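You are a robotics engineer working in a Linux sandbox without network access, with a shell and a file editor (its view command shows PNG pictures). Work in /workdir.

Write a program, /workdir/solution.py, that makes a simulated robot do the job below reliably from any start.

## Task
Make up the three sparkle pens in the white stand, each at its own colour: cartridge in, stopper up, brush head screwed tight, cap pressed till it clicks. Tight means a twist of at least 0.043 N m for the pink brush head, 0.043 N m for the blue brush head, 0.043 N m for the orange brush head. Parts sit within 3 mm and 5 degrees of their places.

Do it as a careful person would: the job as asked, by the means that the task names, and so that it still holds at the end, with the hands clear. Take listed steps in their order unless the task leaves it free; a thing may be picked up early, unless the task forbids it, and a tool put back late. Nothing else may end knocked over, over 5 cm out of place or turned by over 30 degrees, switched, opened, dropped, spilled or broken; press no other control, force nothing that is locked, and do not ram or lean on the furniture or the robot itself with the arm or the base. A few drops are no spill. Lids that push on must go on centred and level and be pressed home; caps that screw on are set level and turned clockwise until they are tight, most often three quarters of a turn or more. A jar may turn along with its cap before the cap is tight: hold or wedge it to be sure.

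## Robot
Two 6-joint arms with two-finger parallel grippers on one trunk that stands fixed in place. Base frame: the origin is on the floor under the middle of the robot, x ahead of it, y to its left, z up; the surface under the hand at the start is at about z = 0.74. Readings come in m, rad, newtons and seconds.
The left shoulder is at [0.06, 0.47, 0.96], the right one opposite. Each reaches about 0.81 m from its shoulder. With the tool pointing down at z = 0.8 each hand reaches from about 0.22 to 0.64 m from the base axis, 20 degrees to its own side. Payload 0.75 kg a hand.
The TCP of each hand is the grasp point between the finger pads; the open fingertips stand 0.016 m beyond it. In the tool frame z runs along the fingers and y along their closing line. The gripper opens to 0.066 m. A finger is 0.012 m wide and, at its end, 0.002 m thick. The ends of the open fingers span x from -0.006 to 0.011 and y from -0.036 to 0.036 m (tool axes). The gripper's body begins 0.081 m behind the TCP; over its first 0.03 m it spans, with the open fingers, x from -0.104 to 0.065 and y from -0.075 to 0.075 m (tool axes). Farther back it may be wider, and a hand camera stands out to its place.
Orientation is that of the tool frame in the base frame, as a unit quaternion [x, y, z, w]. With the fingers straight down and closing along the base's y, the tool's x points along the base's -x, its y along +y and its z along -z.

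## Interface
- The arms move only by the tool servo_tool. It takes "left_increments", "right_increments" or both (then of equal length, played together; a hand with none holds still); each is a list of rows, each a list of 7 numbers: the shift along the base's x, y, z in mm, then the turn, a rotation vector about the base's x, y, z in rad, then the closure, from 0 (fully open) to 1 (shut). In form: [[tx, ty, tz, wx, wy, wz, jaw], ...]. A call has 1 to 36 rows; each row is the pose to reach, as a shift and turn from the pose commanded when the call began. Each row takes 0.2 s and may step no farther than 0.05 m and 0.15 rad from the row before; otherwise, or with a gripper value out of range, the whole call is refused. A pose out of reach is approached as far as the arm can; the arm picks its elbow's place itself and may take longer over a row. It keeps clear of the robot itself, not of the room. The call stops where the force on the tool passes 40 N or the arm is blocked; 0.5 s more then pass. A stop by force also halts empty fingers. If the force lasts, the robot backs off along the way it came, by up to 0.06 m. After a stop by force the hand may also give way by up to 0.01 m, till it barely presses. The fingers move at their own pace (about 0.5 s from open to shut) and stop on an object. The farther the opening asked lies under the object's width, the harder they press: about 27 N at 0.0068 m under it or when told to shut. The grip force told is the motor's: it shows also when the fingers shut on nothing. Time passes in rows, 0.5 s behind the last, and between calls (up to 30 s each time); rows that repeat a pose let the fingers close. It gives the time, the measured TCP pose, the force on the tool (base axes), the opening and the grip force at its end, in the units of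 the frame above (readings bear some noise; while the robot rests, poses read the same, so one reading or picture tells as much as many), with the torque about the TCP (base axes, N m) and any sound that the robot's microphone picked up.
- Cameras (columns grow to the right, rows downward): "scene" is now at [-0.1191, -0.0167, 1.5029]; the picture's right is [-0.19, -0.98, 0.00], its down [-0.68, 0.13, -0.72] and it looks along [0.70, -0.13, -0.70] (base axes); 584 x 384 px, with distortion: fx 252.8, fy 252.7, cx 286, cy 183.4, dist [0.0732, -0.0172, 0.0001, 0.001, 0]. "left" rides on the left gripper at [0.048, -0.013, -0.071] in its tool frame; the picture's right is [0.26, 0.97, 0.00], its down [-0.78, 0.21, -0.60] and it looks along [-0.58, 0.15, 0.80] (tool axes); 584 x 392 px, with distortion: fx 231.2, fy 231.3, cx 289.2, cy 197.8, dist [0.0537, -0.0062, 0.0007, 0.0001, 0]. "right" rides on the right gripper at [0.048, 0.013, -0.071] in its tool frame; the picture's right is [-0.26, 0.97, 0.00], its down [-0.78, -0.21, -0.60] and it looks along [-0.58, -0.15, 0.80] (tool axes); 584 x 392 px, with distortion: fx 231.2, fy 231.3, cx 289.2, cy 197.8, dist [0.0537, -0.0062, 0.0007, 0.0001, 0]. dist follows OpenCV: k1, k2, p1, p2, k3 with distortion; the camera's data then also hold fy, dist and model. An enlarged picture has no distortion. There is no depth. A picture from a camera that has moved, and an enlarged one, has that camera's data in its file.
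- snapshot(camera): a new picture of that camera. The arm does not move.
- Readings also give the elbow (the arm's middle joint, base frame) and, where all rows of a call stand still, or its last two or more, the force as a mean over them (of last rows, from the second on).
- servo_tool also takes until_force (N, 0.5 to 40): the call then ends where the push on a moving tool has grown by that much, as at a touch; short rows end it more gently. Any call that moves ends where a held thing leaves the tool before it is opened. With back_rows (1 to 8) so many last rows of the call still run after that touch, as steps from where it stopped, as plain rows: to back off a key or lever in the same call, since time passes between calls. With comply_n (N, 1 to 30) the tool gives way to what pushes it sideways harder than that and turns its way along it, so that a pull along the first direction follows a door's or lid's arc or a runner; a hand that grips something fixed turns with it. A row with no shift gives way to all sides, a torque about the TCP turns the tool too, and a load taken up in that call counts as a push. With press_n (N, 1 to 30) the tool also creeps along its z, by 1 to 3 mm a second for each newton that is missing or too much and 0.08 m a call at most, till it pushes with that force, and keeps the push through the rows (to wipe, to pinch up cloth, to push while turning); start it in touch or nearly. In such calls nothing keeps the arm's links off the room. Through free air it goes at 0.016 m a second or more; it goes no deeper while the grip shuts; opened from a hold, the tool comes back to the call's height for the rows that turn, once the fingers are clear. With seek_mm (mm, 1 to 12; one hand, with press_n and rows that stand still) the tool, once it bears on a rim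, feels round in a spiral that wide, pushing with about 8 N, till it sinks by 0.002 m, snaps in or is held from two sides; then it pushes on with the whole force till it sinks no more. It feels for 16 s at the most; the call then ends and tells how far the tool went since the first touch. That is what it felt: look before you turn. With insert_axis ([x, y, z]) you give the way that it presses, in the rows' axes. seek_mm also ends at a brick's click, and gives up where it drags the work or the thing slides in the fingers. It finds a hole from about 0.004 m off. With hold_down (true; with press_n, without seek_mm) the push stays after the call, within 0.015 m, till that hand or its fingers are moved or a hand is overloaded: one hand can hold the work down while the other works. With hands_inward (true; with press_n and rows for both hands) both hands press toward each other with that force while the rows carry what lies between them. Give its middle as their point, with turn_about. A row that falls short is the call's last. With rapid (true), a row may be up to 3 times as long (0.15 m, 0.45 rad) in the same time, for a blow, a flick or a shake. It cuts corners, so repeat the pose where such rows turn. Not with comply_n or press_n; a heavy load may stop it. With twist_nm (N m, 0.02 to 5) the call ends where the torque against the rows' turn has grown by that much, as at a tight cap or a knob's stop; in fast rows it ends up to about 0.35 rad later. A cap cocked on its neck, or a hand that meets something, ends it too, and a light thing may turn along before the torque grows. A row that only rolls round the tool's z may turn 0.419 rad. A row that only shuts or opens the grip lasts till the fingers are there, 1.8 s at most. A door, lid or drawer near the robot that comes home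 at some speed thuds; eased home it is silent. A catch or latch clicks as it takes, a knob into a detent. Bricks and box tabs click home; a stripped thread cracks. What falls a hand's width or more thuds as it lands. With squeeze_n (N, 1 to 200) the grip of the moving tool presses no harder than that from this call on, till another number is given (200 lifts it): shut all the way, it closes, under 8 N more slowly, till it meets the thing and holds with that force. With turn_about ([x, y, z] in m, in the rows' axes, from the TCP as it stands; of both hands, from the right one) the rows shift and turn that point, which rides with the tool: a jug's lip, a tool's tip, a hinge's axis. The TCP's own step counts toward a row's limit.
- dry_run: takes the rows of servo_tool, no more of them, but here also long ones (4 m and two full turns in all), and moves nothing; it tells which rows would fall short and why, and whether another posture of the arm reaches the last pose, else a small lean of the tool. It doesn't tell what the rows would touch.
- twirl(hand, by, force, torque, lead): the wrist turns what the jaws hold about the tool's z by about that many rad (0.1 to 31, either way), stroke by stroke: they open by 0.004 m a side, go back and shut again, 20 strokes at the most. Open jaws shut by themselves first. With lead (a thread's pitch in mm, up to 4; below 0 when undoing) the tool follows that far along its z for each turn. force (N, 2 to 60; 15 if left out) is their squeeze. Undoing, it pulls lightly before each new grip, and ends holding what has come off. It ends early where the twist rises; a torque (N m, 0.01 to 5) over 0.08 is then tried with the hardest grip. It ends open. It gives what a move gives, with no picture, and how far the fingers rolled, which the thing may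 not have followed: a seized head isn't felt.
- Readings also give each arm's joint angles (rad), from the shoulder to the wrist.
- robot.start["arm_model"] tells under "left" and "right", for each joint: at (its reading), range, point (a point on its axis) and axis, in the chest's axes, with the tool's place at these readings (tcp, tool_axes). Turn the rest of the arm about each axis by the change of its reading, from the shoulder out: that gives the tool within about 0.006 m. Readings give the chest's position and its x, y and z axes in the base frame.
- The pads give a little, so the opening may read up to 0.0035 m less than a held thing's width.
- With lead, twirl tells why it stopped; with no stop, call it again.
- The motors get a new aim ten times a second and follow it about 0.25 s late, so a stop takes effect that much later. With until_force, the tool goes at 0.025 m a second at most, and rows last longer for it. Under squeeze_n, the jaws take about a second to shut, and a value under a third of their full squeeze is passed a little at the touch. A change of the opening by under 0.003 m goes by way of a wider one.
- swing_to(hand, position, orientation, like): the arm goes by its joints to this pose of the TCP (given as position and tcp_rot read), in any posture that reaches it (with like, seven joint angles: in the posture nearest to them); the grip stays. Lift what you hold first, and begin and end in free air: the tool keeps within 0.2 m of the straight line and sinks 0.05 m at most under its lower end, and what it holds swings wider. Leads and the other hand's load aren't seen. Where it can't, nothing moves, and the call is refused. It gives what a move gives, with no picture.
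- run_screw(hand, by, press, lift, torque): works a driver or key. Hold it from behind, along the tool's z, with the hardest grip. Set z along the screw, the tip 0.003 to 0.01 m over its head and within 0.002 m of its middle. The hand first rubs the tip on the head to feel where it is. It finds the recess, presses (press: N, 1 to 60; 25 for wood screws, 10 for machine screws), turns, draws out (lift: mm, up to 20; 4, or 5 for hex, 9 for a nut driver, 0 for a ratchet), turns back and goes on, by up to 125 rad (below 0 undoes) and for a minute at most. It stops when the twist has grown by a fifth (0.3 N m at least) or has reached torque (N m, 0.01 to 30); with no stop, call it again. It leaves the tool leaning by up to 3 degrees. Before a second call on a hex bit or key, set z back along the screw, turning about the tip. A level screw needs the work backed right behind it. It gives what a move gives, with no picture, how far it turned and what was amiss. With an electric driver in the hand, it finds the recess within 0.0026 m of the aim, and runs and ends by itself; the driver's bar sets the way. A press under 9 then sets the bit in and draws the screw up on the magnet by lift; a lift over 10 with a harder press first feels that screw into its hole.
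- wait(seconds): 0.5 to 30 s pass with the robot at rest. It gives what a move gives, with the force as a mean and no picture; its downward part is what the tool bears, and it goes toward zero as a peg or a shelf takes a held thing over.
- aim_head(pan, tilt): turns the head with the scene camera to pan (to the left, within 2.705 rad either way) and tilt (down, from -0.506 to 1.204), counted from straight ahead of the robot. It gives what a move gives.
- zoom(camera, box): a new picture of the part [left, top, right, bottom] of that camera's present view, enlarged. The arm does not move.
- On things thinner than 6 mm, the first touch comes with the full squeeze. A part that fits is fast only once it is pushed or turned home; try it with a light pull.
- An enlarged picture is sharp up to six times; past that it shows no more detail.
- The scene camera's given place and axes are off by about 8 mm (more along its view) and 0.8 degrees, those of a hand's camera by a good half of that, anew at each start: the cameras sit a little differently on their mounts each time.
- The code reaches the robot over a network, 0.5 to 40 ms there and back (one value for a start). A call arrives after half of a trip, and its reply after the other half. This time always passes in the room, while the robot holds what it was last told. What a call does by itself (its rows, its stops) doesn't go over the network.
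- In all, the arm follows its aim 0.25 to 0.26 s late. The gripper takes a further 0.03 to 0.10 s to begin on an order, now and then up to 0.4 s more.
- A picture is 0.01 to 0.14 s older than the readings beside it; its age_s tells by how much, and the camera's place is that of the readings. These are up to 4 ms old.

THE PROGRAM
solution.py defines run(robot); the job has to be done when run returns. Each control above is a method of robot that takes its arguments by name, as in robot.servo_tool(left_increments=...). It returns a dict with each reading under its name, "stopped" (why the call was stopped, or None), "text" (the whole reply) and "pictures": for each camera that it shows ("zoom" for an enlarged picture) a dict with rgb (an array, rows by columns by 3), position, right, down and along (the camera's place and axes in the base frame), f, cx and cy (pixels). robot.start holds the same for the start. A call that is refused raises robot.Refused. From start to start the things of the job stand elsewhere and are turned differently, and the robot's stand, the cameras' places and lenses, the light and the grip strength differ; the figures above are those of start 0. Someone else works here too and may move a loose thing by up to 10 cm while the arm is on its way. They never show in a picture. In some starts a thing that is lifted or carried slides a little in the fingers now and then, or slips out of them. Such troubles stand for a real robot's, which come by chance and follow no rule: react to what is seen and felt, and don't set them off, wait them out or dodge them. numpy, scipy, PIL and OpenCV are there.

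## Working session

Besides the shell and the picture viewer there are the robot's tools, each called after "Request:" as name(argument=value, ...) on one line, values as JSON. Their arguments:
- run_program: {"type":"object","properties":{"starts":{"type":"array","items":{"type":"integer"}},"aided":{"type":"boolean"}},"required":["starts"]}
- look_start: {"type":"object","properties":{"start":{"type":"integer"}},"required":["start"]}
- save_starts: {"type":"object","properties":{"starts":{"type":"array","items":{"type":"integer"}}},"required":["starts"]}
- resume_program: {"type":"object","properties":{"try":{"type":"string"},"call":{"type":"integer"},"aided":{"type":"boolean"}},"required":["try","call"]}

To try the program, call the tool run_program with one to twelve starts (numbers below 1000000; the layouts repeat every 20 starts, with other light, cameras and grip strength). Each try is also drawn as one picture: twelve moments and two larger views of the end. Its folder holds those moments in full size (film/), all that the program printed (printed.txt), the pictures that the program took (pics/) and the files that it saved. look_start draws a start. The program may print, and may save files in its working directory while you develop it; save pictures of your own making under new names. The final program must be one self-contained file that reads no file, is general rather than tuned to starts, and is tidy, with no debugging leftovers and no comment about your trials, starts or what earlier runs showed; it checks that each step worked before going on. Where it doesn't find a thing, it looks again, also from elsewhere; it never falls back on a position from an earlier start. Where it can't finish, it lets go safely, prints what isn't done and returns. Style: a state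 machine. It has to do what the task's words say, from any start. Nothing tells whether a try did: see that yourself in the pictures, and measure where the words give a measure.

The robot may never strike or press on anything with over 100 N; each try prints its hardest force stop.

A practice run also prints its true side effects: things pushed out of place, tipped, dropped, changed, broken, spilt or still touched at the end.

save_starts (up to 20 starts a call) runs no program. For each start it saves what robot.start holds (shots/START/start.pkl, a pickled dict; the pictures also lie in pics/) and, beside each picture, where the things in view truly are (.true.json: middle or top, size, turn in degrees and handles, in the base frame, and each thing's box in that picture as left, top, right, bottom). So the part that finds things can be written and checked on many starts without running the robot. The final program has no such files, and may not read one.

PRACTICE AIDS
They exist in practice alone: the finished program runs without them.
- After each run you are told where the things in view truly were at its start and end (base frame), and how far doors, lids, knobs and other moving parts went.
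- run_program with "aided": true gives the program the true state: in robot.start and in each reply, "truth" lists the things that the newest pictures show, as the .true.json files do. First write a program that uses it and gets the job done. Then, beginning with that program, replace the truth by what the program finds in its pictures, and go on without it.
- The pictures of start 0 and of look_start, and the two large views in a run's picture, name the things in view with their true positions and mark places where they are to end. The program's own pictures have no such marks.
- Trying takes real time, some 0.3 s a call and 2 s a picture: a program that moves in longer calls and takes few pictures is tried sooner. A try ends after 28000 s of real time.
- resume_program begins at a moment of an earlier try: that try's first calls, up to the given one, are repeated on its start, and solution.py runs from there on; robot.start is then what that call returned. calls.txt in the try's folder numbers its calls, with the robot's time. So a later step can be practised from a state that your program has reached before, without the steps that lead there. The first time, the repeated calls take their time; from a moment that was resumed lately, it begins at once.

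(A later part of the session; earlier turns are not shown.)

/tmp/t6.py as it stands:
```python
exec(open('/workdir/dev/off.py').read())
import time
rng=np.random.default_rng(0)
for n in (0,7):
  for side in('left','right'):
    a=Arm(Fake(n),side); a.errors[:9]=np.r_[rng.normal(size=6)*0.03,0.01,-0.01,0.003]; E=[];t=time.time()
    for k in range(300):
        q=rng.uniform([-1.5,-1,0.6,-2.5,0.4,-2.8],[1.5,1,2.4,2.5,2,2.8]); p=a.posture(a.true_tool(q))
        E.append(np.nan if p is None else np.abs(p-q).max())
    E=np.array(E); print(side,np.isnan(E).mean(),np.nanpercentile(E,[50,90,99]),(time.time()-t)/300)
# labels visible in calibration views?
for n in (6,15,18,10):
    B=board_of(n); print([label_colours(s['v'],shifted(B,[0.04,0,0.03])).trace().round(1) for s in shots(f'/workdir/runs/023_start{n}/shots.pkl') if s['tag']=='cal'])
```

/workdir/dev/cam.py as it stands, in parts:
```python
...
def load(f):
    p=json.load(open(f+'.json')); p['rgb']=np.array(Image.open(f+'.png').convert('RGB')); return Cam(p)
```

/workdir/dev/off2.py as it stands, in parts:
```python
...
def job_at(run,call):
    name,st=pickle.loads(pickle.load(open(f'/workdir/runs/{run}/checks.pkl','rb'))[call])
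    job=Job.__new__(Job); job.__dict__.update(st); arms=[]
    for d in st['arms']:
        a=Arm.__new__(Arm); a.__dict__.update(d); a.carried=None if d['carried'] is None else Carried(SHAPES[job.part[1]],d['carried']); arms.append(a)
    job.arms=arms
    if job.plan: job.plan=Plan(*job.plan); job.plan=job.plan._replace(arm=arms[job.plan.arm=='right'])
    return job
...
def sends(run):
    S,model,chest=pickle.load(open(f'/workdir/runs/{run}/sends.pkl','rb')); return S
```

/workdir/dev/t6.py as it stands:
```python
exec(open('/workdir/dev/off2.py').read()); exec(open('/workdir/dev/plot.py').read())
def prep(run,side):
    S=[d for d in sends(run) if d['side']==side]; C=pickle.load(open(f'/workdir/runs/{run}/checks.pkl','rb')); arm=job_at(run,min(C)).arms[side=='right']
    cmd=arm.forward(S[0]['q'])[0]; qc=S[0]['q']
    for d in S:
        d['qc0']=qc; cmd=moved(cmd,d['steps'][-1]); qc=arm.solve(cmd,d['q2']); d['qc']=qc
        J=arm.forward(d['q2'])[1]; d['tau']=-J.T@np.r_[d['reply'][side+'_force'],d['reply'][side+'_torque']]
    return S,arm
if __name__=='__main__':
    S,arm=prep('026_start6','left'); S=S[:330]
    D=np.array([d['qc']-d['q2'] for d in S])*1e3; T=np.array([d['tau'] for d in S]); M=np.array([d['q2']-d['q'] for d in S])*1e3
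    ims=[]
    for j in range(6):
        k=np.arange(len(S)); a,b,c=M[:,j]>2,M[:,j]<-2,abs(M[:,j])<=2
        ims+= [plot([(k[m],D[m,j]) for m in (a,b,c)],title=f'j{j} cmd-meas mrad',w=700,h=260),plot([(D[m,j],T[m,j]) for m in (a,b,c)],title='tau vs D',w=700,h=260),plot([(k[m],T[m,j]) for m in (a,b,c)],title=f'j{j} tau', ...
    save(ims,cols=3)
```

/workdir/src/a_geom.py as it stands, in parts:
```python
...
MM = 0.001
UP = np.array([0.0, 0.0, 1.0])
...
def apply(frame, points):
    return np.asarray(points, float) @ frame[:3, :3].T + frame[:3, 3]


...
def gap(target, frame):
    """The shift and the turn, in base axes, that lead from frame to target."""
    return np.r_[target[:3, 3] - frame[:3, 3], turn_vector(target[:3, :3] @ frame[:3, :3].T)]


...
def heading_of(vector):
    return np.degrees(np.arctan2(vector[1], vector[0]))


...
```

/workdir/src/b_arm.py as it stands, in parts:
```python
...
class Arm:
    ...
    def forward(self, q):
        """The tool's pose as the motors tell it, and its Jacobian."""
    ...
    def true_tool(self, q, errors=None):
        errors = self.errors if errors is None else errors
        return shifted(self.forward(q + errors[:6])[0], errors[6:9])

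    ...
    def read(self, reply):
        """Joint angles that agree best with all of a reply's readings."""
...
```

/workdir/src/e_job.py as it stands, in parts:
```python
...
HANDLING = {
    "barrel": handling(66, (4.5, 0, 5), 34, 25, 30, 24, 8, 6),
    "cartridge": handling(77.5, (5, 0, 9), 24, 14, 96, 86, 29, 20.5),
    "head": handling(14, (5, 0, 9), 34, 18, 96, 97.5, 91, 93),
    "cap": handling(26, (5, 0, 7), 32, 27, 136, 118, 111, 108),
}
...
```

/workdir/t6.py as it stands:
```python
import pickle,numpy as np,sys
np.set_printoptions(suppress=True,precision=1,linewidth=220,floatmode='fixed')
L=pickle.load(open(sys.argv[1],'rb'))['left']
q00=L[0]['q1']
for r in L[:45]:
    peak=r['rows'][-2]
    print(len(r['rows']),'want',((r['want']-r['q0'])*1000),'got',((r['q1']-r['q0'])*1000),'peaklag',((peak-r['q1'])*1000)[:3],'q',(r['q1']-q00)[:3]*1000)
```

View /workdir/runs/026_start18/film.png

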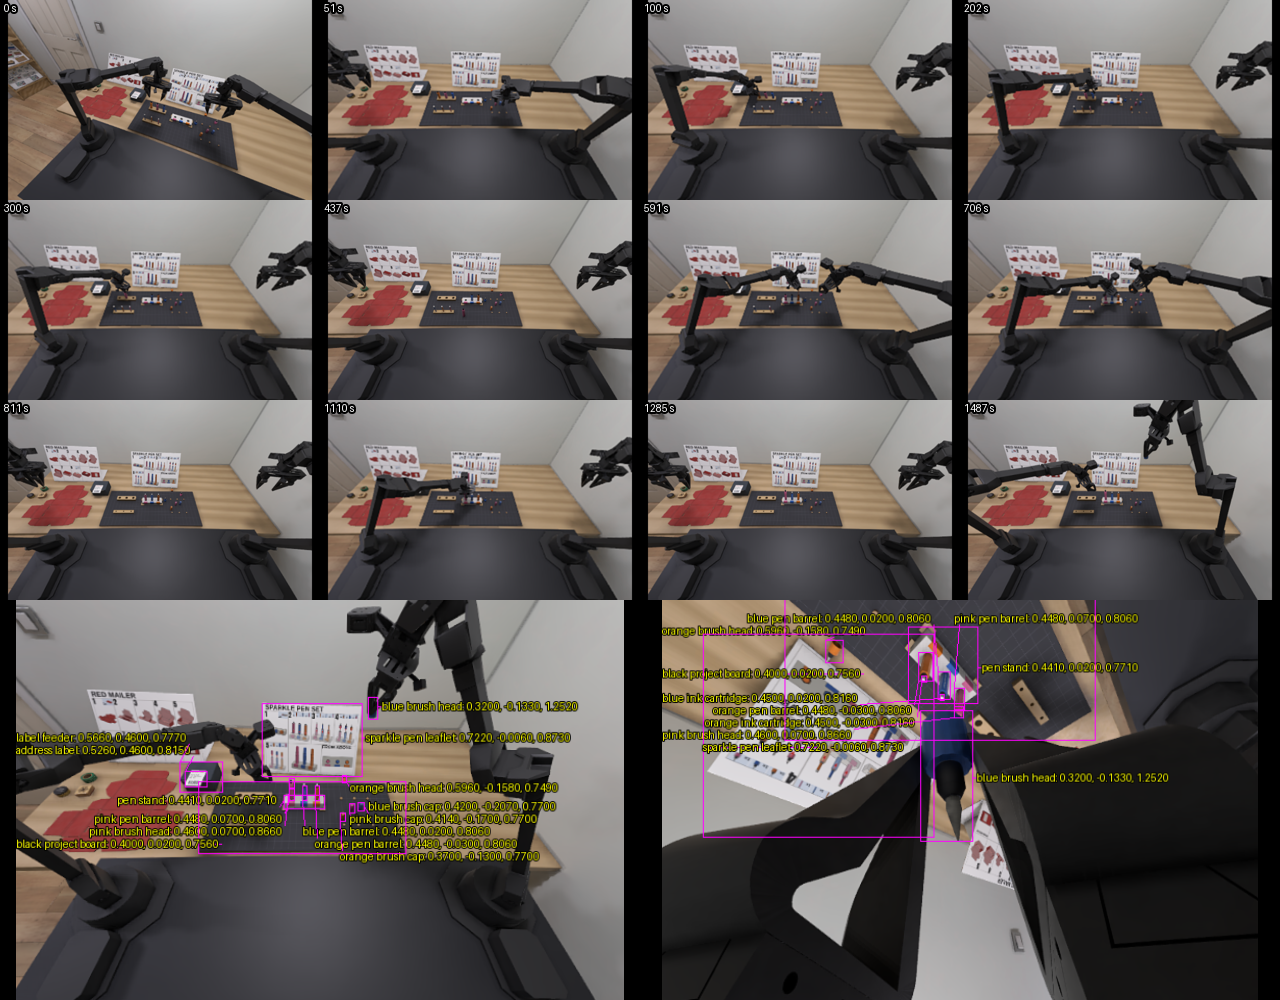

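```bash
cd /workdir; cat > dev/t10.py <<'E'
import sys
exec(open('/workdir/dev/off2.py').read())
run=sys.argv[1]; a,b=map(int,sys.argv[2:4])
J=pickle.load(open(f'/workdir/runs/{run}/checks.pkl','rb'))
job=job_at(run,max(k for k in J if k<=a))
how=HANDLING['head']
for d in sends(run):
    if a<=d['call']<=b:
        arm=job.arms[d['side']=='right']; t=arm.true_tool(d['q2'],d['errors']); r=d['reply']; s=d['side']
        print(d['call'],d['who'],len(d['steps']),'jaw%.2f'%d['jaw'],(apply(t,how.point)/MM).round(1),'h%.0f'%heading_of(np.cross(t[:3,1],UP)),'w%.1f'%(r[s+'_grip_width']/MM),r[s+'_force'],r[s+'_torque'])
E
python3 dev/t10.py 026_start18 905 956 | cut -c1-170
```

```text
905 ['nudge', 'settle'] 1 jaw0.48 [452.6  70.2 855.4] h-0 w34.3 [5.2, -7.6, -0.9] [0.05, 0.08, 0.05]
906 ['nudge', 'settle'] 1 jaw0.48 [451.6  71.4 855.1] h-0 w34.3 [5.0, -7.7, -2.3] [0.04, 0.07, 0.05]
907 ['set_jaws', 'g'] 2 jaw1.00 [451.9  71.7 855.2] h-0 w17.4 [4.5, -8.6, -0.1] [-0.07, -0.01, 0.04]
908 ['travel', 'screw'] 19 jaw1.00 [454.3  74.4 858. ] h-90 w17.4 [-4.1, 3.0, -0.7] [0.04, -0.37, 0.16]
909 ['screw', 'g'] 3 jaw1.00 [454.2  74.4 858.1] h-90 w17.4 [-4.6, 2.5, -0.1] [0.01, -0.26, 0.14]
910 ['set_jaws', 'g'] 2 jaw0.48 [452.3  74.8 857.6] h-90 w34.6 [-5.2, 3.9, 1.6] [0.03, -0.05, 0.06]
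911 ['travel', 'screw'] 19 jaw0.48 [452.9  68.8 859.6] h0 w34.6 [-3.7, 5.7, 0.6] [-0.11, 0.0, -0.07]
912 ['nudge', 'settle'] 1 jaw0.48 [452.3  68.4 850.6] h-0 w34.6 [3.9, -4.7, -1.1] [0.03, 0.01, 0.05]
913 ['nudge', 'settle'] 2 jaw0.48 [450.5  72.2 850.8] h-0 w34.6 [2.4, -5.1, -2.6] [-0.05, -0.1, -0.01]
914 ['nudge', 'settle'] 2 jaw0.48 [450.8  72.5 855.4] h-0 w34.6 [-0.8, 0.3, -3.1] [-0.02, -0.04, 0.02]
915 ['nudge', 'settle'] 1 jaw0.48 [451.7  71.6 855.8] h-0 w34.6 [1.0, -1.3, -1.3] [0.08, 0.03, 0.05]
916 ['set_jaws', 'g'] 2 jaw1.00 [453.6  71.  856.1] h-1 w17.3 [3.3, -6.9, 0.4] [0.12, 0.02, 0.06]
917 ['travel', 'screw'] 19 jaw1.00 [448.4  65.6 860. ] h-91 w9.2 [-4.4, 1.1, -0.5] [-0.04, 0.07, 0.07]
918 ['screw', 'g'] 3 jaw1.00 [448.6  65.6 860. ] h-90 w9.1 [-2.9, 0.1, 1.5] [0.01, 0.12, 0.0]
919 ['set_jaws', 'g'] 2 jaw0.48 [452.2  70.5 858.5] h-90 w34.3 [-2.4, 0.9, 0.5] [0.05, 0.0, 0.0]
920 ['travel', 'screw'] 19 jaw0.48 [456.8  77.2 849.4] h1 w34.3 [-3.8, 5.6, 0.9] [-0.06, 0.0, -0.07]
921 ['nudge', 'settle'] 3 jaw0.48 [455.1  70.5 854. ] h1 w34.3 [4.5, -7.2, -2.0] [0.07, -0.04, 0.02]
922 ['nudge', 'settle'] 1 jaw0.48 [452.8  71.1 853.8] h0 w34.3 [5.8, -7.2, -1.6] [0.1, 0.08, 0.0]
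923 ['nudge', 'settle'] 1 jaw0.48 [451.2  71.1 855.8] h0 w34.3 [5.6, -6.9, -2.3] [0.01, 0.0, 0.01]
924 ['set_jaws', 'g'] 2 jaw1.00 [449.5  71.1 856. ] h0 w17.6 [3.5, -4.5, -0.4] [-0.16, 0.01, 0.02]
925 ['travel', 'screw'] 19 jaw1.00 [453.6  75.  857. ] h-90 w17.4 [-4.8, 5.4, -0.2] [0.07, -0.26, 0.12]
926 ['screw', 'g'] 3 jaw1.00 [453.7  75.  857.2] h-90 w17.4 [-5.6, 4.8, -0.4] [0.08, -0.17, 0.12]
927 ['set_jaws', 'g'] 2 jaw0.48 [454.   73.5 859.1] h-90 w33.5 [-6.5, 5.1, 0.3] [-0.07, -0.03, 0.0]
928 ['travel', 'screw'] 19 jaw0.48 [450.1  70.7 847.4] h-0 w33.5 [-3.8, 6.8, 1.1] [-0.09, 0.0, -0.05]
929 ['nudge', 'settle'] 2 jaw0.48 [452.7  67.6 854.1] h-0 w33.5 [4.2, -6.1, -1.6] [0.06, 0.01, 0.04]
930 ['nudge', 'settle'] 1 jaw0.48 [452.2  70.2 855.1] h-0 w33.5 [4.9, -8.0, -1.6] [0.02, -0.01, 0.12]
931 ['nudge', 'settle'] 1 jaw0.48 [451.8  70.6 855.6] h-0 w33.5 [4.7, -7.6, -1.8] [0.03, 0.01, 0.06]
932 ['set_jaws', 'g'] 2 jaw1.00 [451.5  71.2 855.8] h-0 w17.2 [2.5, -2.6, -0.3] [-0.18, -0.19, 0.02]
933 ['travel', 'screw'] 19 jaw1.00 [449.3  67.1 859.7] h-91 w9.5 [-3.5, 0.1, -0.1] [-0.01, 0.03, 0.01]
934 ['screw', 'g'] 3 jaw1.00 [449.4  67.2 859.6] h-91 w9.4 [-5.6, 0.7, 1.0] [-0.09, -0.02, 0.07]
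935 ['set_jaws', 'g'] 2 jaw0.48 [454.2  72.3 859.1] h-90 w34.4 [-1.4, 1.0, 0.9] [-0.01, 0.04, -0.07]
936 ['travel', 'screw'] 19 jaw0.48 [454.8  77.5 846.8] h1 w34.4 [-4.1, 5.9, 1.5] [-0.04, 0.03, -0.08]
937 ['nudge', 'settle'] 3 jaw0.48 [454.7  70.6 853.7] h0 w34.4 [5.2, -7.5, -0.9] [0.08, 0.04, 0.04]
938 ['nudge', 'settle'] 1 jaw0.48 [453.3  70.7 855.3] h0 w34.4 [6.8, -7.5, -3.1] [-0.01, -0.01, -0.03]
939 ['nudge', 'settle'] 1 jaw0.48 [452.   70.8 855.1] h0 w34.4 [4.9, -7.1, -2.0] [0.09, 0.03, -0.01]
940 ['set_jaws', 'g'] 2 jaw1.00 [450.3  70.6 854.9] h0 w17.5 [4.6, -5.5, 0.6] [0.05, -0.04, 0.04]
941 ['travel', 'screw'] 19 jaw1.00 [452.5  74.2 858.7] h-90 w17.6 [-3.9, 3.7, -1.8] [0.02, -0.34, 0.13]
942 ['screw', 'g'] 3 jaw1.00 [452.6  74.1 858.8] h-90 w17.6 [-4.1, 4.2, -1.1] [0.06, -0.26, 0.13]
943 ['set_jaws', 'g'] 2 jaw0.48 [452.4  72.7 859.4] h-90 w33.7 [-2.9, 2.6, 1.1] [0.04, -0.01, 0.06]
944 ['travel', 'screw'] 19 jaw0.48 [450.1  71.5 849.3] h-0 w33.7 [-3.7, 5.8, 0.6] [-0.06, 0.06, -0.05]
945 ['nudge', 'settle'] 2 jaw0.48 [451.9  67.6 853.9] h-0 w33.7 [5.7, -7.5, -1.6] [0.15, 0.02, -0.01]
946 ['nudge', 'settle'] 1 jaw0.48 [452.6  70.  855.1] h-0 w33.7 [4.7, -6.7, -2.3] [0.1, 0.01, 0.01]
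947 ['nudge', 'settle'] 1 jaw0.48 [451.3  71.5 855.3] h-0 w33.7 [5.6, -7.4, -1.9] [0.1, 0.04, -0.03]
948 ['set_jaws', 'g'] 2 jaw1.00 [451.6  72.  855.3] h-0 w17.4 [2.5, -3.7, -0.2] [-0.07, -0.1, 0.0]
949 ['travel', 'screw'] 19 jaw1.00 [448.5  66.7 862.6] h-91 w0.0 [-5.2, 2.0, 0.9] [-0.04, -0.12, 0.06]
950 ['screw', 'g'] 3 jaw1.00 [448.3  67.  862.6] h-91 w0.0 [-4.8, 1.1, 1.4] [0.01, -0.06, 0.05]
951 ['set_jaws', 'g'] 2 jaw0.48 [452.3  70.4 861.9] h-90 w33.9 [-1.2, 0.2, 0.9] [0.02, 0.03, -0.05]
952 ['travel', 'screw'] 19 jaw0.48 [455.1  76.5 847.6] h1 w33.9 [-3.8, 7.8, 0.2] [-0.06, 0.04, -0.02]
953 ['nudge', 'settle'] 3 jaw0.48 [453.   68.9 854.6] h0 w33.9 [4.9, -5.3, -0.8] [0.06, -0.03, 0.09]
954 ['nudge', 'settle'] 1 jaw0.48 [451.9  70.4 855.3] h-0 w33.9 [4.2, -7.4, -3.8] [0.08, 0.02, 0.07]
955 ['set_jaws', 'g'] 2 jaw1.00 [451.9  71.1 855.3] h-0 w0.1 [1.4, -3.8, -2.5] [-0.06, 0.01, 0.03]
956 ['set_jaws', 'g'] 2 jaw0.48 [452.8  70.7 855.6] h-0 w34.2 [4.2, -7.7, -1.9] [0.14, -0.01, 0.05]
```

```bash
cd /workdir; cat > dev/t11.py <<'E'
import sys
exec(open('/workdir/dev/off2.py').read())
for run in sys.argv[1:]:
    J=pickle.load(open(f'/workdir/runs/{run}/checks.pkl','rb')); job=job_at(run,max(J))
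    S=sends(run); out=[]; last=-99
    for i,d in enumerate(S[:-1]):
        if d['state']=='screw' and len(d['steps'])==3 and d['who'][0]=='screw':
            s=d['side']; arm=job.arms[s=='right']; n=S[i+1]
            if d['call']-last>25: print(); print(run,s,d['call'])
            last=d['call']
            a,b=arm.forward(d['q2'])[0],arm.forward(n['q2'])[0]
            T,F=np.array(d['reply'][s+'_torque']),np.array(d['reply'][s+'_force'])
            print('  Tz %.2f Troll %.2f open %.2f spring %.1f q6 %.1f w %.1f'%(T[2],-T@a[:3,2],-np.array(n['reply'][s+'_torque'])@a[:3,2],-gap(b,a)[5]*1e3,(n['q2']-d['q2'])[5]*1e3,d['reply'][s+'_grip_width']/MM))
E
ls -d runs/02[3-8]*; python3 dev/t11.py 025_start0 025_start1 026_start6 026_start15 026_start18 2>&1 | awk '/start/{print; next} NF==0{print ""; next} {printf "%s/%s/%s/%s  ", $4,$6,$10,$12}'; grep -n "SHAPES = " -A16 src/c_sight.py
```

```text
runs/023_start10
runs/023_start15
runs/023_start18
runs/023_start6
runs/024_start0
runs/025_start0
runs/025_start1
runs/026_start15
runs/026_start18
runs/026_start6
runs/027_start6
runs/028_start6
call///  5,/<module>//  ///  26,/sends//  FileNotFoundError: [Errno 2] No such file or directory: '/workdir/runs/025_start0/sends.pkl'
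36:SHAPES = {
37-    "barrel": Shape((None, 6, [(0, 8.6), (15, 9.8), (82, 9.8)]), ("black", 16, [(82, 6.2), (90, 6.2)])),
38-    "cartridge": Shape((None, 16, [(0, 3.8), (72, 3.8)]), ("white", 16, [(72, 3.8), (82, 3.8)])),
39-    "head": Shape((None, 24, [(0, 9.25), (20, 9.1)]), ("black", 16, [(20, 5.15), (28, 5.15), (33, 3.2)]),
40-                  ("white", 12, [(33, 3), (38, 2.5), (48, 0.3)])),
41-    "cap": Shape((None, 24, [(0, 8.4), (34.5, 8), (36, 6.8)])),
42-}
43-STAND_Z = BOARD_Z + 30 * MM
44-STAND_HALF = np.array([26, 78]) * MM
45-SOCKETS = np.array([[0, 50, 0], [0, 0, 0], [0, -50, 0]]) * MM      # in the stand's frame, on its top
46-SOCKET = Shape(("dim", 6, [(0, 10.05)])).pieces[0][1]
47-LABEL = lattice([4 * MM, 10 * MM], 4 * MM).reshape(-1, 3) - [20 * MM, 0, 0]
48-
49-
50-def outlines(view, pieces, frame):
51-    """Each piece's paint, and the corners of its outline in space and in the picture; the farthest piece first."""
52-    result = []
```

```bash
cd /workdir; python3 dev/t11.py 026_start6 026_start15 026_start18 2>&1 | awk '/start/{print; next} NF==0{print ""; next} {printf "%s/%s/%s/%s  ", $4,$6,$10,$12}'; for r in 024_start0 025_start0 025_start1; do echo; echo $r; grep "\] screw\|torque\|strokes" runs/$r/log.txt | awk '/screw|strokes/{printf "\n%s", $0; next} {gsub(/[\],]/,""); printf " %s/%.0f", $4, $8*1000}'; done
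```

```text
026_start6 left 1301
-0.03/0.02/0.1/17.3  -0.04/0.00/-0.3/17.2  -0.02/0.03/0.1/17.1  -0.02/0.03/-5.3/17.6  -0.04/0.02/-0.1/17.3  -0.05/0.03/-0.2/17.3  -0.03/0.02/0.2/17.3  -0.04/-0.01/-12.4/17.4  0.02/0.05/-1.4/17.5  0.05/0.01/-1.4/17.4  0.03/0.03/0.0/12.2  0.01/-0.01/0.3/12.7  0.04/-0.01/0.1/12.2  -0.02/0.03/0.1/12.3  0.05/0.05/-0.3/17.5  -0.08/0.02/0.2/12.8  0.01/-0.00/-0.1/10.8  
026_start6 right 1533
-0.08/0.01/0.1/17.6  -0.01/-0.06/0.5/17.5  -0.02/0.02/1.0/17.2  -0.02/-0.02/-0.2/17.1  -0.06/0.03/0.2/17.4  -0.09/-0.01/10.6/17.1  -0.05/0.05/2.2/17.2  -0.05/-0.00/0.7/17.2  -0.08/-0.00/3.3/17.4  0.14/0.01/6.4/17.1  0.01/0.06/0.5/10.7  0.10/0.10/5.6/10.6  
026_start6 right 1652
0.06/-0.03/0.4/14.5  0.08/0.10/2.0/10.0  0.06/0.03/-0.1/10.4  -0.04/0.05/3.6/10.8  0.08/0.05/0.1/10.9  -0.01/0.09/2.4/10.6  0.07/0.04/0.1/10.2  0.01/0.05/-0.0/12.5  
026_start15 left 932
-0.02/-0.01/0.6/17.4  0.00/0.07/-8.7/17.3  -0.02/0.04/-8.7/17.1  0.01/0.05/0.3/17.2  0.02/0.03/-9.9/17.3  0.00/0.03/0.5/17.2  -0.01/0.00/0.3/17.1  -0.04/0.06/0.7/17.4  -0.03/0.11/0.2/17.5  0.04/-0.03/-8.5/17.2  0.09/0.03/0.1/12.4  0.07/0.09/-1.9/12.7  0.07/0.05/-1.3/11.8  0.09/0.04/-10.1/12.0  0.08/0.06/-7.9/12.5  0.03/-0.02/0.1/11.4  0.03/0.04/-9.0/11.2  
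026_start15 right 1150
0.01/0.01/2.9/17.2  0.01/0.02/9.7/17.3  0.04/-0.01/0.5/17.3  0.03/0.01/0.1/17.3  -0.01/-0.00/0.1/17.2  -0.03/-0.01/-0.1/17.2  0.01/0.01/-0.1/17.4  0.00/0.00/0.1/17.4  -0.00/-0.01/1.8/17.2  0.09/0.05/8.3/17.3  0.04/0.12/-0.1/11.7  
026_start15 right 1252
0.08/0.11/1.3/9.7  0.16/0.06/7.8/17.0  -0.01/0.00/0.6/15.4  0.09/0.04/-0.1/11.4  0.09/-0.00/2.0/17.2  -0.00/-0.02/0.5/14.5  -0.01/0.06/1.8/9.4  0.02/0.09/0.3/9.0  
026_start15 right 1361
0.12/0.05/14.2/16.4  -0.02/0.00/-0.1/15.9  -0.00/-0.03/0.5/15.3  0.15/0.06/0.4/17.1  0.05/0.00/4.6/9.7  
026_start15 right 1479
0.04/0.06/-0.1/17.6  -0.00/0.07/4.2/17.5  -0.08/0.01/-0.2/17.5  0.04/0.03/-0.1/17.5  0.03/0.04/1.8/17.5  -0.03/0.05/0.1/17.4  0.04/0.01/3.8/17.4  -0.03/0.06/5.5/17.6  0.02/0.06/2.1/17.4  0.04/-0.06/-0.0/17.4  0.03/0.03/0.1/14.0  
026_start15 right 1659
0.08/-0.02/9.6/17.2  
026_start18 left 834
-0.03/-0.05/0.6/17.1  -0.04/-0.06/0.6/17.4  -0.07/-0.04/0.1/17.1  -0.05/0.00/-12.6/17.5  -0.04/-0.04/-0.2/17.6  -0.06/-0.00/-0.8/17.3  -0.08/0.01/0.0/16.9  -0.07/-0.06/-0.1/17.5  -0.07/-0.01/-0.3/17.3  0.01/0.03/-6.2/17.4  0.05/0.00/0.1/9.1  0.03/-0.02/-1.5/17.4  0.05/-0.05/0.9/9.4  0.00/0.05/-3.7/17.6  0.02/-0.03/1.9/0.0  
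024_start0

025_start0

[1007 t=1193 r=1128] screw ('pink', 'head')
   strokes left h0 t25 h-90 t25 0.02/34 0.0/34 0.01/34 -0.01/34 0.08/17 0.06/17 0.09/17 0.1/17 0.08/17 0.07/17 0.08/17 0.1/18 0.07/17 0.09/17 0.08/14 0.17/18 0.08/15 0.17/18 0.14/18
[1377 t=1750 r=1659] screw ('orange', 'head')
   strokes left h0 t25 h-90 t25 0.03/34 0.01/34 -0.01/34 -0.06/34 0.02/18 0.09/18 0.03/33 0.05/18 -0.03/34 0.07/17 -0.01/34 0.08/18 0.07/17 0.11/34 0.04/17 0.06/17 0.09/17 0.13/18 0.06/34 0.19/18
025_start1

[915 t=1116 r=1034] screw ('pink', 'head')
   strokes left h10 t20 h-80 t20 -0.06/35 -0.02/35 -0.03/35 -0.04/35 0.06/17 0.03/17 0.07/17 0.08/17 0.1/17 0.08/17 0.08/17 0.06/18 0.11/18 0.14/17 0.13/17
[1149 t=1488 r=1407] screw ('orange', 'head')
   strokes left h10 t20 h-80 t20 -0.01/34 -0.01/34 -0.02/34 -0.04/34 0.11/18 0.09/17 0.07/17 0.05/17 0.06/17 0.06/18 0.07/18 -0.08/34 0.1/18 0.06/18 0.07/18 0.14/18 0.2/18
```

```bash
cd /workdir; cat src/c_sight.py
```

```text
# ---------------------------------------------------------------- the parts and how to see them

RACK_HEIGHT = 20 * MM
WORK_AREA = -BOARD_HALF - [0.04, 0.11], BOARD_HALF + [0.06, 0.05]      # the board and the free table round it


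class Shape:
    """A part as a stack of convex pieces on its z axis, each (paint, sides, [(height, radius), ...]) in mm."""

    def __init__(self, *pieces):
        self.pieces = []
        for paint, sides, rings in pieces:
            angles = np.arange(sides) * 2 * np.pi / sides
            points = [(r * np.cos(a), r * np.sin(a), z) for z, r in rings for a in angles]
            self.pieces.append((paint, np.array(points) * MM))
        heights, radii = np.array([ring for _, _, rings in pieces for ring in rings]).T * MM
        self.length, self.radius = heights.max(), radii.max()
        self.long = self.length > 3 * RACK_HEIGHT
        self.middle = self.pieces[0][1][:, 2].max() / 2 * UP
        steps = np.linspace(2 * MM, self.length - 2 * MM, int(self.length / (7 * MM)) + 2)
        self.spine = np.c_[steps[:, None] * UP, np.interp(steps, heights, radii)]

    def painted(self, colour, sunk=0.0):
        """The pieces in that colour, but for what is sunk in a hole."""
        return [(paint or colour, np.maximum(points, [-1, -1, sunk])) for paint, points in self.pieces]

    def shown(self, colour, frame):
        """The pieces of the loose part that can be seen: a long part stands in a rack."""
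        return self.painted(colour, RACK_HEIGHT * (self.long and not is_lying(frame)))

    def balls(self, frame):
        return np.c_[apply(frame, self.spine[:, :3]), self.spine[:, 3]]


SHAPES = {
    "barrel": Shape((None, 6, [(0, 8.6), (15, 9.8), (82, 9.8)]), ("black", 16, [(82, 6.2), (90, 6.2)])),
    "cartridge": Shape((None, 16, [(0, 3.8), (72, 3.8)]), ("white", 16, [(72, 3.8), (82, 3.8)])),
    "head": Shape((None, 24, [(0, 9.25), (20, 9.1)]), ("black", 16, [(20, 5.15), (28, 5.15), (33, 3.2)]),
                  ("white", 12, [(33, 3), (38, 2.5), (48, 0.3)])),
    "cap": Shape((None, 24, [(0, 8.4), (34.5, 8), (36, 6.8)])),
}
STAND_Z = BOARD_Z + 30 * MM
STAND_HALF = np.array([26, 78]) * MM
SOCKETS = np.array([[0, 50, 0], [0, 0, 0], [0, -50, 0]]) * MM      # in the stand's frame, on its top
SOCKET = Shape(("dim", 6, [(0, 10.05)])).pieces[0][1]
LABEL = lattice([4 * MM, 10 * MM], 4 * MM).reshape(-1, 3) - [20 * MM, 0, 0]


def outlines(view, pieces, frame):
    """Each piece's paint, and the corners of its outline in space and in the picture; the farthest piece first."""
    result = []
    for paint, points in pieces:
        points = apply(frame, points)
        pixels = view.project(points)
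        corners = cv2.convexHull(pixels.astype(np.float32), returnPoints=False)[:, 0]
        result.append((np.linalg.norm(points.mean(0) - view.eye), paint, points[corners], pixels[corners]))
    return [piece[1:] for piece in sorted(result, key=lambda piece: -piece[0])]


def edge_evidence(view, pieces, frame, offsets, width):
    """Spots on the outlines that the camera sees, with their normals, how well an edge shows at each offset from
    them, and whether the right paint lies within. The parts are glossy, so any step in colour counts a little."""
    drawn, result = outlines(view, pieces, frame), []
    apart = offsets[:, None] - offsets
    inner = np.exp(-np.abs(apart) / width) * (apart < 0) + 1e-6 * np.eye(len(offsets))
    inner, outer = inner / inner.sum(0), inner.T / inner.T.sum(0)
    beyond = np.exp(-((apart - 4 * width) / (1.5 * width)) ** 2) * (offsets[1] - offsets[0]) / (2.7 * width)
    for k, (paint, corners, _) in enumerate(drawn):
        if paint == "black":
            continue
        sides = np.roll(corners, -1, 0) - corners
        lengths = np.linalg.norm(np.cross(sides, unit(corners - view.eye)), axis=1)
        ends = np.cumsum(lengths)
        along = np.arange(0.4 * MM, ends[-1], 0.8 * MM)
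        index = np.searchsorted(ends, along)
        spots = corners[index] + sides[index] * (1 - (ends[index] - along) / lengths[index])[:, None]
        normals = unit(np.cross(sides[index], spots - view.eye))
        across = view.project(spots[:, None] + offsets[:, None] * normals[:, None])
        profile = gaussian_filter1d(sample(view.paint(paint), across), 1.5, axis=0, mode="wrap")
        light = gaussian_filter1d(sample(view.paint("light"), across), 2.5, axis=0, mode="wrap")
        within = profile @ inner
        strength = np.maximum(within - profile @ outer, 0) * ramp(within, 0.39, 0.51)
        step = np.linalg.norm(light.transpose(0, 2, 1) @ (inner - outer), axis=1)
        strength = np.tanh(4 * strength) / 6 + np.tanh(3 * step) / 6
        strength = np.maximum(strength - 0.5 * strength @ beyond, 0)
        pixels, deep = view.project(spots), view.project(spots - 2 * MM * normals)
        seen = view.inside(pixels, 6)
        if offsets[-1] < 4 * MM and paint != "dim":
            seen &= sample(view.paint("black"), deep) < 0.7
        for _, _, cover in drawn[k + 1:]:
            way, to = np.roll(cover, -1, 0) - cover, pixels[:, None] - cover
            seen &= (way[:, 0] * to[..., 1] < way[:, 1] * to[..., 0]).any(1)
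        result.append((spots[seen], normals[seen], strength[seen], sample(view.paint(paint), deep)[seen] > 0.5))
    return result


def doubt(slack, lean, spin=1e-4):
    """How far a pose may be off: along the base's axes, about the level ones and about the plumb one."""
    return np.diag(np.r_[np.ones(3) * slack, lean, lean, spin])


class Fit(NamedTuple):
    frame: np.ndarray
    share: float            # of the outline in view that lies on an edge
    support: float          # the length of that much outline


def fit_outline(views, pieces, frame, spread, pivot=None):
    """The pose near frame that lays the pieces' outlines on the pictures' edges.

    The columns of spread are the shifts and turns about pivot, a point of the part, by which the pose may be off.
    """
    pivot = pieces[0][1].mean(0) if pivot is None else pivot
    grain = max(np.linalg.norm(frame[:3, 3] - view.eye) / view.f for view in views)
    dice, start, best, scope = np.random.default_rng(0), frame, np.zeros(spread.shape[1]), 1.0
    centre = apply(frame, pivot)
    arms = apply(frame, np.concatenate([points for _, points in pieces])) - centre
    sway = np.linalg.norm(spread[:3].T + np.cross(spread[3:].T, arms[:, None]), axis=2).max()
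    for stage, reach in enumerate([2.5 * sway + 2 * MM, 0.6 * sway + 2 * MM, 2 * MM, 2 * MM, 2 * MM]):
        offsets, width = np.linspace(-1, 1, 81) * max(reach, 5 * grain), max(reach / 12, 0.4 * MM, grain)
        found = [part for view in views for part in edge_evidence(view, pieces, frame, offsets, width)]
        spots, normals, strength, painted = map(np.concatenate, zip(*found))
        if len(spots) < 20:
            return Fit(frame, 0.0, 0.0)
        slope = np.c_[normals, np.cross(spots - centre, normals)] @ spread
        step = np.zeros_like(best)
        if stage < 2:
            votes, cloud = 4 * strength[::2], scope * np.eye(len(best))
            for _ in range(5):
                trials = step + dice.normal(size=(1200, len(best))) @ cloud
                index = np.clip(40.5 + trials @ slope[::2].T / (offsets[1] - offsets[0]), 0, 80).astype(int)
                merit = votes[np.arange(len(votes)), index].sum(1) - 0.5 * ((best + trials) ** 2).sum(1)
                elite = trials[np.argsort(-merit)[:25]]
                step = elite[:5].mean(0)
                cloud = (elite - step)[:len(best) * 3] / np.sqrt(len(best) * 3)
                cloud = np.linalg.cholesky(cloud.T @ cloud + 1e-4 * np.eye(len(best))).T
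            scope = 0.3
        else:
            peak = (strength * np.exp(-0.5 * (offsets * stage / offsets[-1]) ** 2)).argmax(1)
            height = strength[np.arange(len(peak)), peak]
            crest = np.maximum(strength - 0.7 * height[:, None], 0) * (np.abs(offsets - offsets[peak, None]) < 2 * width)
            error, scale = crest @ offsets / (crest.sum(1) + 1e-9), max(0.5 * MM, 0.8 * grain)
            for _ in range(4):
                fits = ramp(height, 0.04, 0.14) / (1 + ((error - slope @ step) / scale) ** 2) ** 2
                weighted = slope.T * fits / (2 * scale) ** 2
                step = np.linalg.solve(weighted @ slope + np.eye(len(best)), weighted @ error - best)
        best = best + step
        change = spread @ best
        centre = apply(start, pivot) + change[:3]
        frame = turned_about(shifted(start, change[:3]), change[3:], centre)
    fits *= ramp(painted.mean(), 0.15, 0.45)
    return Fit(frame, fits.mean(), fits.sum() * 0.8 * MM)


def find_rectangle(view, image, centre, half, pitch, headings):
    """The level frame near centre of the rectangle within which the image stands out most, and by how much."""
    points, band, best = lattice(half + 0.2, pitch), 4 * pitch, (-np.inf, None)
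    for heading in headings:
        world = apply(upright(centre, heading), points)
        flat = sample(image, view.project(world))
        sizes = [2 * np.round((half[::-1] + grown) / pitch - 0.5).astype(int) + 1 for grown in (-band, 0, band)]
        inner, whole, outer = [cv2.boxFilter(flat, -1, tuple(map(int, size)), normalize=False) for size in sizes]
        areas = np.diff([size.prod() for size in sizes])
        score = (whole - inner) / areas[0] - (outer - whole) / areas[1]
        if score.max() > best[0]:
            best = score.max(), upright(world.reshape(-1, 3)[score.argmax()], heading)
    return best[1], best[0]


def label_colours(view, stand):
    """For each socket, how much its label shows of each colour."""
    return np.array([[(view.at(colour, apply(stand, socket + LABEL)) > 0.6).mean() for colour in TINTS]
                     for socket in SOCKETS])


def floor_under(board, points):
    on_board = (np.abs(apply(inverse(board), points)[..., :2]) < BOARD_HALF).all(-1)
    return np.where(on_board, BOARD_Z, TABLE_Z)


def is_lying(frame):
    return frame[2, 2] < 0.7


def resting(view, board, shape, pixel, heading=None):
    """The part at rest with its middle at that pixel: upright, or lying with its top toward heading."""
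    rise = shape.middle[2] + shape.long * RACK_HEIGHT / 2 if heading is None else shape.radius
    floor = floor_under(board, view.on_level(pixel, BOARD_Z + rise)[0])
    middle = view.on_level(pixel, floor + rise)[0]
    if heading is None:
        return upright(middle - UP * rise)
    rotation = turn(UP * np.radians(heading)) @ turn([0, np.pi / 2, 0])
    return pose(rotation, middle - rotation @ shape.middle)


def fill(image, outline, value):
    cv2.fillConvexPoly(image, np.round(outline * 8).astype(np.int32), value, shift=3)


def match_part(view, evidence, pieces, frame, search):
    """Slide a part's sketch over the picture: the pixels it explains at best, their share of it, and its shift."""
    drawn = outlines(view, pieces, frame)
    corners = np.concatenate([outline for _, _, outline in drawn])
    low, high = np.floor(corners.min(0)).astype(int), np.ceil(corners.max(0)).astype(int) + 1
    canvas = np.zeros((high - low)[::-1], np.uint8)
    for k, (_, _, outline) in enumerate(drawn):
        fill(canvas, outline - low, k + 1)
    window = np.stack(np.meshgrid(*[np.arange(a - search, b + search) for a, b in zip(low, high)]), -1)
    shown = view.inside(window, 0)
    gain = sum(cv2.matchTemplate(sample(evidence[paint], window) * shown, np.float32(canvas == k + 1), cv2.TM_CCORR)
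               for k, (paint, _, _) in enumerate(drawn))
    row, column = np.unravel_index(gain.argmax(), gain.shape)
    return gain.max(), gain.max() / max(1, np.count_nonzero(canvas)), np.array([column, row]) - search


def find_parts(view, board, colour, kinds, known, centre, reach):
    """The poses, by kind, of this colour's loose parts that the picture shows standing or lying near centre.

    known lists the point clouds of other things of that colour.
    """
    grain = np.linalg.norm(centre - view.eye) / view.f
    size = 2 * int(1.3 * MM / grain) + 1
    tint = cv2.morphologyEx(ramp(view.paint(colour), 0.44, 0.58), cv2.MORPH_CLOSE, np.ones((size, size)))
    for points in known:
        fill(tint, cv2.convexHull(view.project(points).astype(np.float32))[:, 0], 0.2)
    white = cv2.morphologyEx(view.paint("white"), cv2.MORPH_TOPHAT, np.ones((int(14 * MM / grain),) * 2))
    evidence = {colour: 1.7 * tint - 0.7, "white": 2 * white - 0.6, "black": view.paint("black") - 0.3}
    blobs = cv2.connectedComponents(np.uint8(tint > 0.5))[1]
    guesses = []
    for blob in np.nonzero(np.bincount(blobs.ravel()) * grain ** 2 > 40 * MM ** 2)[0][1:]:
        pixels = np.argwhere(blobs == blob)[:, ::-1].astype(float)
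        spots = view.on_level(pixels, BOARD_Z + 8 * MM)
        place = apply(inverse(board), spots.mean(0))[:2]
        astray = (place < WORK_AREA[0]).any() or (place > WORK_AREA[1]).any()
        if astray or np.linalg.norm(spots.mean(0) - centre) > reach or np.ptp(pixels, axis=0).max() * grain > 0.2:
            continue
        main = heading_of(np.linalg.eigh(np.cov(spots.T))[1][:, -1])
        for kind in kinds:
            shape = SHAPES[kind]
            search = int(max(shape.length / 4 / grain, np.ptp(pixels, axis=0).max() / 3))
            for heading in [None, *(main + np.arange(0, 360, 180 if shape.long else 30))]:
                frame = resting(view, board, shape, pixels.mean(0), heading)
                gain, share, shift = match_part(view, evidence, shape.shown(colour, frame), frame, search)
                frame = resting(view, board, shape, pixels.mean(0) + shift, heading)
                guesses.append((gain * (1.12 if heading is None else 1), share, kind, frame))
    found = {}
    for _, _, kind, frame in sorted((g for g in guesses if g[1] > 0.25), key=lambda guess: -guess[0]):
        pieces = SHAPES[kind].shown(colour, frame)
        if kind not in found and match_part(view, evidence, pieces, frame, 1)[1] > 0.25:
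            found[kind] = frame
            for _, _, outline in outlines(view, pieces, frame):
                fill(evidence[colour], outline, -0.7)
    return found


def end_is_closed(views, centre, axis):
    """Whether two pictures show one flat pattern across a glittery tube's end, and not its inside."""
    across = unit(np.cross(axis, UP))
    frame = pose(np.c_[across, np.cross(axis, across), axis], centre)
    first, second = [sample(view.rgb.mean(2).astype(np.float32), view.project(apply(frame, lattice([h, h], 0.2 * MM))))
                     for view, h in zip(views, (4.4 * MM, 5.6 * MM))]
    first, second = [image - cv2.GaussianBlur(image, (0, 0), 6) for image in (first, second)]
    return cv2.matchTemplate(second, first, cv2.TM_CCOEFF_NORMED).max() > 0.55


def panorama(robot, wide, board):
    """One sharp picture of the board and its margin, pieced together from enlarged ones."""
    limit = np.array(wide.rgb.shape[1::-1])
    corners = wide.project(apply(board, lattice(BOARD_HALF + 0.11, 25 * MM))).reshape(-1, 2)
    low, high = np.maximum(corners.min(0), 0), np.minimum(corners.max(0), limit)
    times, tile = 5.3, limit / 5.3
    cx, cy = (wide.matrix[:2, 2] - low) * times
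    right, down, along, position = wide.told[:3].T
    whole = View(dict(rgb=np.zeros((*((high - low) * times).astype(int)[::-1], 3), np.uint8), position=position,
                      right=right, down=down, along=along, f=wide.f * times, cx=cx, cy=cy))
    counts = np.ceil((high - low - 6) / (tile - 6)).astype(int)
    for left, top in product(*[np.linspace(a, b, n) for a, b, n in zip(low, high - tile, counts)]):
        box = [int(value) for value in (left, top, left + tile[0], top + tile[1])]
        part = View(robot.zoom(camera="scene", box=box)["pictures"]["zoom"])
        warp = whole.matrix @ whole.told[:3, :3].T @ part.told[:3, :3] @ np.linalg.inv(part.matrix)
        cv2.warpPerspective(part.rgb, warp, whole.rgb.shape[1::-1], whole.rgb, borderMode=cv2.BORDER_TRANSPARENT)
    return whole


def find_fixtures(view, board):
    """Balls (x, y, z, radius) that stand for the racks and pegs on the board, its rim, and the leaflet behind it."""
    pitch = 3 * MM
    points = apply(board, lattice(BOARD_HALF - [22 * MM, 16 * MM], pitch))
    balls = []
    for height, least, most in ((7 * MM, 30, 260), (RACK_HEIGHT, 1200, 12000)):
        wood = cv2.morphologyEx(np.uint8(view.at("wood", points + UP * height) > 0.5), cv2.MORPH_OPEN, np.ones((2, 2)))
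        blobs = cv2.connectedComponents(wood)[1]
        area = np.bincount(blobs.ravel())[blobs] * (pitch / MM) ** 2
        chosen = (blobs > 0) & (area > least) & (area < most)
        if height == RACK_HEIGHT:
            chosen = cv2.morphologyEx(np.uint8(chosen), cv2.MORPH_CLOSE, np.ones((9, 9))) > 0
            chosen[1::2] = chosen[:, 1::2] = False
        balls.append(points[chosen] + UP * (height - 2 * MM))
    face = apply(board, lattice(BOARD_HALF - 2 * MM, 6 * MM)) - UP * 2 * MM
    balls += [face[0], face[-1], face[:, 0], face[:, -1]]
    behind = apply(board, lattice([0.07, 0.42], pitch) + [BOARD_HALF[0] + 0.07, 0, TABLE_Z - BOARD_Z])
    paper = cv2.morphologyEx(np.uint8(view.at("white", behind) > 0.5), cv2.MORPH_OPEN, np.ones((3, 9)))
    columns = np.nonzero(paper.any(0))[0][::5]
    foot = behind[paper.argmax(0)[columns], columns] - board[:3, 0] * 5 * MM
    balls += [foot + rise * (UP + 0.3 * board[:3, 0]) for rise in np.arange(0, 0.28, 0.015)]
    balls = np.concatenate(balls)
    return np.c_[balls, np.full(len(balls), 2 * MM)]
```

```bash
cd /workdir; python3 dev/t9.py; grep -v "stock\|pano\|stops so far" runs/026_start18/log.txt | awk '/^\[109[0-9] /{f=1} f' | head -32 | cut -c1-160; grep "\] insert" runs/026_start*/log.txt | awk '!s[$1]++' | head -0; for r in 6 15 18; do grep "\] insert" runs/026_start$r/log.txt | head -1; done
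```

```text
026_start6 left 4.5±1.4(5) 5.3±11.1(10) 7.3±6.9(69) -0.8±5.4(25) 1.8±6.2(95) 4.2±6.1(36)
026_start6 right 4.1±2.1(5) - 8.1±5.3(28) 1.5±2.7(12) 2.8±2.4(27) 5.2±3.3(16)
026_start15 left 4.1±0.5(16) - 8.4±3.6(38) 0.7±1.9(14) 2.8±3.6(39) 4.9±2.2(23)
026_start15 right 4.0±0.9(15) - 8.4±2.3(36) 1.0±6.7(21) 1.9±1.7(53) 4.8±6.9(28)
026_start18 left 5.2±0.5(5) 3.7±5.1(6) 7.6±2.8(38) 0.2±2.2(20) 2.9±1.9(42) 3.6±2.1(27)
026_start18 right 4.7±0.4(2) - 7.5±1.9(11) 5.8±0.0(1) 3.0±0.9(6) 4.5±1.6(7)
1 (0, 3) 49 radial gain 0.99 bias 0.96 sd 1.10 | tang gain 0.44 bias -0.04 sd 0.46 | z ratio 0.44
1 (3, 6) 57 radial gain 1.72 bias 0.73 sd 1.44 | tang gain 0.93 bias 0.16 sd 0.61 | z ratio 0.83
1 (6, 11) 49 radial gain 2.02 bias 1.01 sd 1.23 | tang gain 0.21 bias -0.07 sd 0.67 | z ratio 0.83
2 (0, 3) 39 radial gain 1.24 bias 0.51 sd 1.12 | tang gain 0.33 bias -0.00 sd 0.38 | z ratio 0.79
2 (3, 6) 56 radial gain 1.07 bias -0.07 sd 0.86 | tang gain 0.05 bias -0.05 sd 0.58 | z ratio 0.90
2 (6, 11) 49 radial gain 0.99 bias -0.02 sd 0.79 | tang gain 0.66 bias 0.09 sd 0.51 | z ratio 0.96
3 (0, 3) 19 radial gain 0.61 bias -0.29 sd 0.45 | tang gain 0.49 bias -0.03 sd 0.58 | z ratio 1.01
3 (3, 6) 40 radial gain 1.16 bias -0.18 sd 0.65 | tang gain 0.51 bias 0.07 sd 0.59 | z ratio 0.97
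3 (6, 11) 45 radial gain 1.22 bias 0.06 sd 0.56 | tang gain 0.84 bias 0.20 sd 0.51 | z ratio 0.99
4 (0, 3) 164 radial gain 0.10 bias -0.34 sd 0.60 | tang gain 0.26 bias 0.01 sd 0.38 | z ratio 1.15
4 (3, 6) 34 radial gain 1.23 bias -0.05 sd 0.53 | tang gain 0.53 bias -0.05 sd 0.53 | z ratio 0.97
4 (6, 11) 101 radial gain 1.62 bias 0.01 sd 0.50 | tang gain 0.61 bias 0.12 sd 0.47 | z ratio 0.99
[1095 t=1378 r=1165] recover ('pink', 'head')
[1097 t=1382 r=1168] survey ('pink', 'head')
[1105 t=1388 r=1178] choose_grasp ('blue', 'head')
   plan 28.3 right h90 t25 -> h60 t25 aside=False
[1105 t=1388 r=1180] approach ('blue', 'head')
   fit#67 refine [467.2 -87.4 752. ] ax[0.  0.1] h-0.0 d[-0.6 -0.2  0. ] share 0.69 len 65
[1112 t=1402 r=1189] pick ('blue', 'head')
   settle True n1 miss[-0.6  0.5 -0.5] rot[-0.1  0.3  0.1]
   lower True n4 miss[ 0.  -0.  -0.3] F[-6.1, -3.8, 2.3]
   settle True n0 miss[ 0.  -0.  -0.3] rot[ 0.2 -0.  -0.3]
   shut 17.9 17.3N
[1123 t=1415 r=1198] align ('blue', 'head')
   watch 2 h-60 t29 0.27
   settle True n3 miss[ 1.  -0.5  0. ] rot[ 0.2 -0.4  0. ]
   fit#68 measure_place [458.4  18.8 757.9] ax[-0.1  0.3] h-58.2 d[ 6.8 -2.5  0.1] share 0.17 len 33
   EXC Trouble('its place is not to be made out')
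[1133 t=1429 r=1214] recover ('blue', 'head')
   EXC Trouble('the right hand has no clear way')
[1134 t=1431 r=1217] recover ('blue', 'head')
   EXC Trouble('the right hand has no clear way')
[1135 t=1434 r=1220] recover ('blue', 'head')
   EXC Trouble('the right hand has no clear way')
[1136 t=1435 r=1222] recover ('blue', 'head')
   EXC Trouble('the right hand has no clear way')
[1137 t=1437 r=1225] recover ('blue', 'head')
   EXC Trouble('the right hand has no clear way')
[1138 t=1440 r=1228] recover ('blue', 'head')
   EXC Trouble('the right hand has no clear way')
[1139 t=1442 r=1231] recover ('blue', 'head')
   EXC Trouble('the right hand has no clear way')
[1140 t=1444 r=1233] recover ('blue', 'head')
   EXC Trouble('the right hand has no clear way')
[96 t=128 r=99] insert ('orange', 'barrel')
[100 t=118 r=105] insert ('orange', 'barrel')
[99 t=122 r=101] insert ('orange', 'barrel')
```

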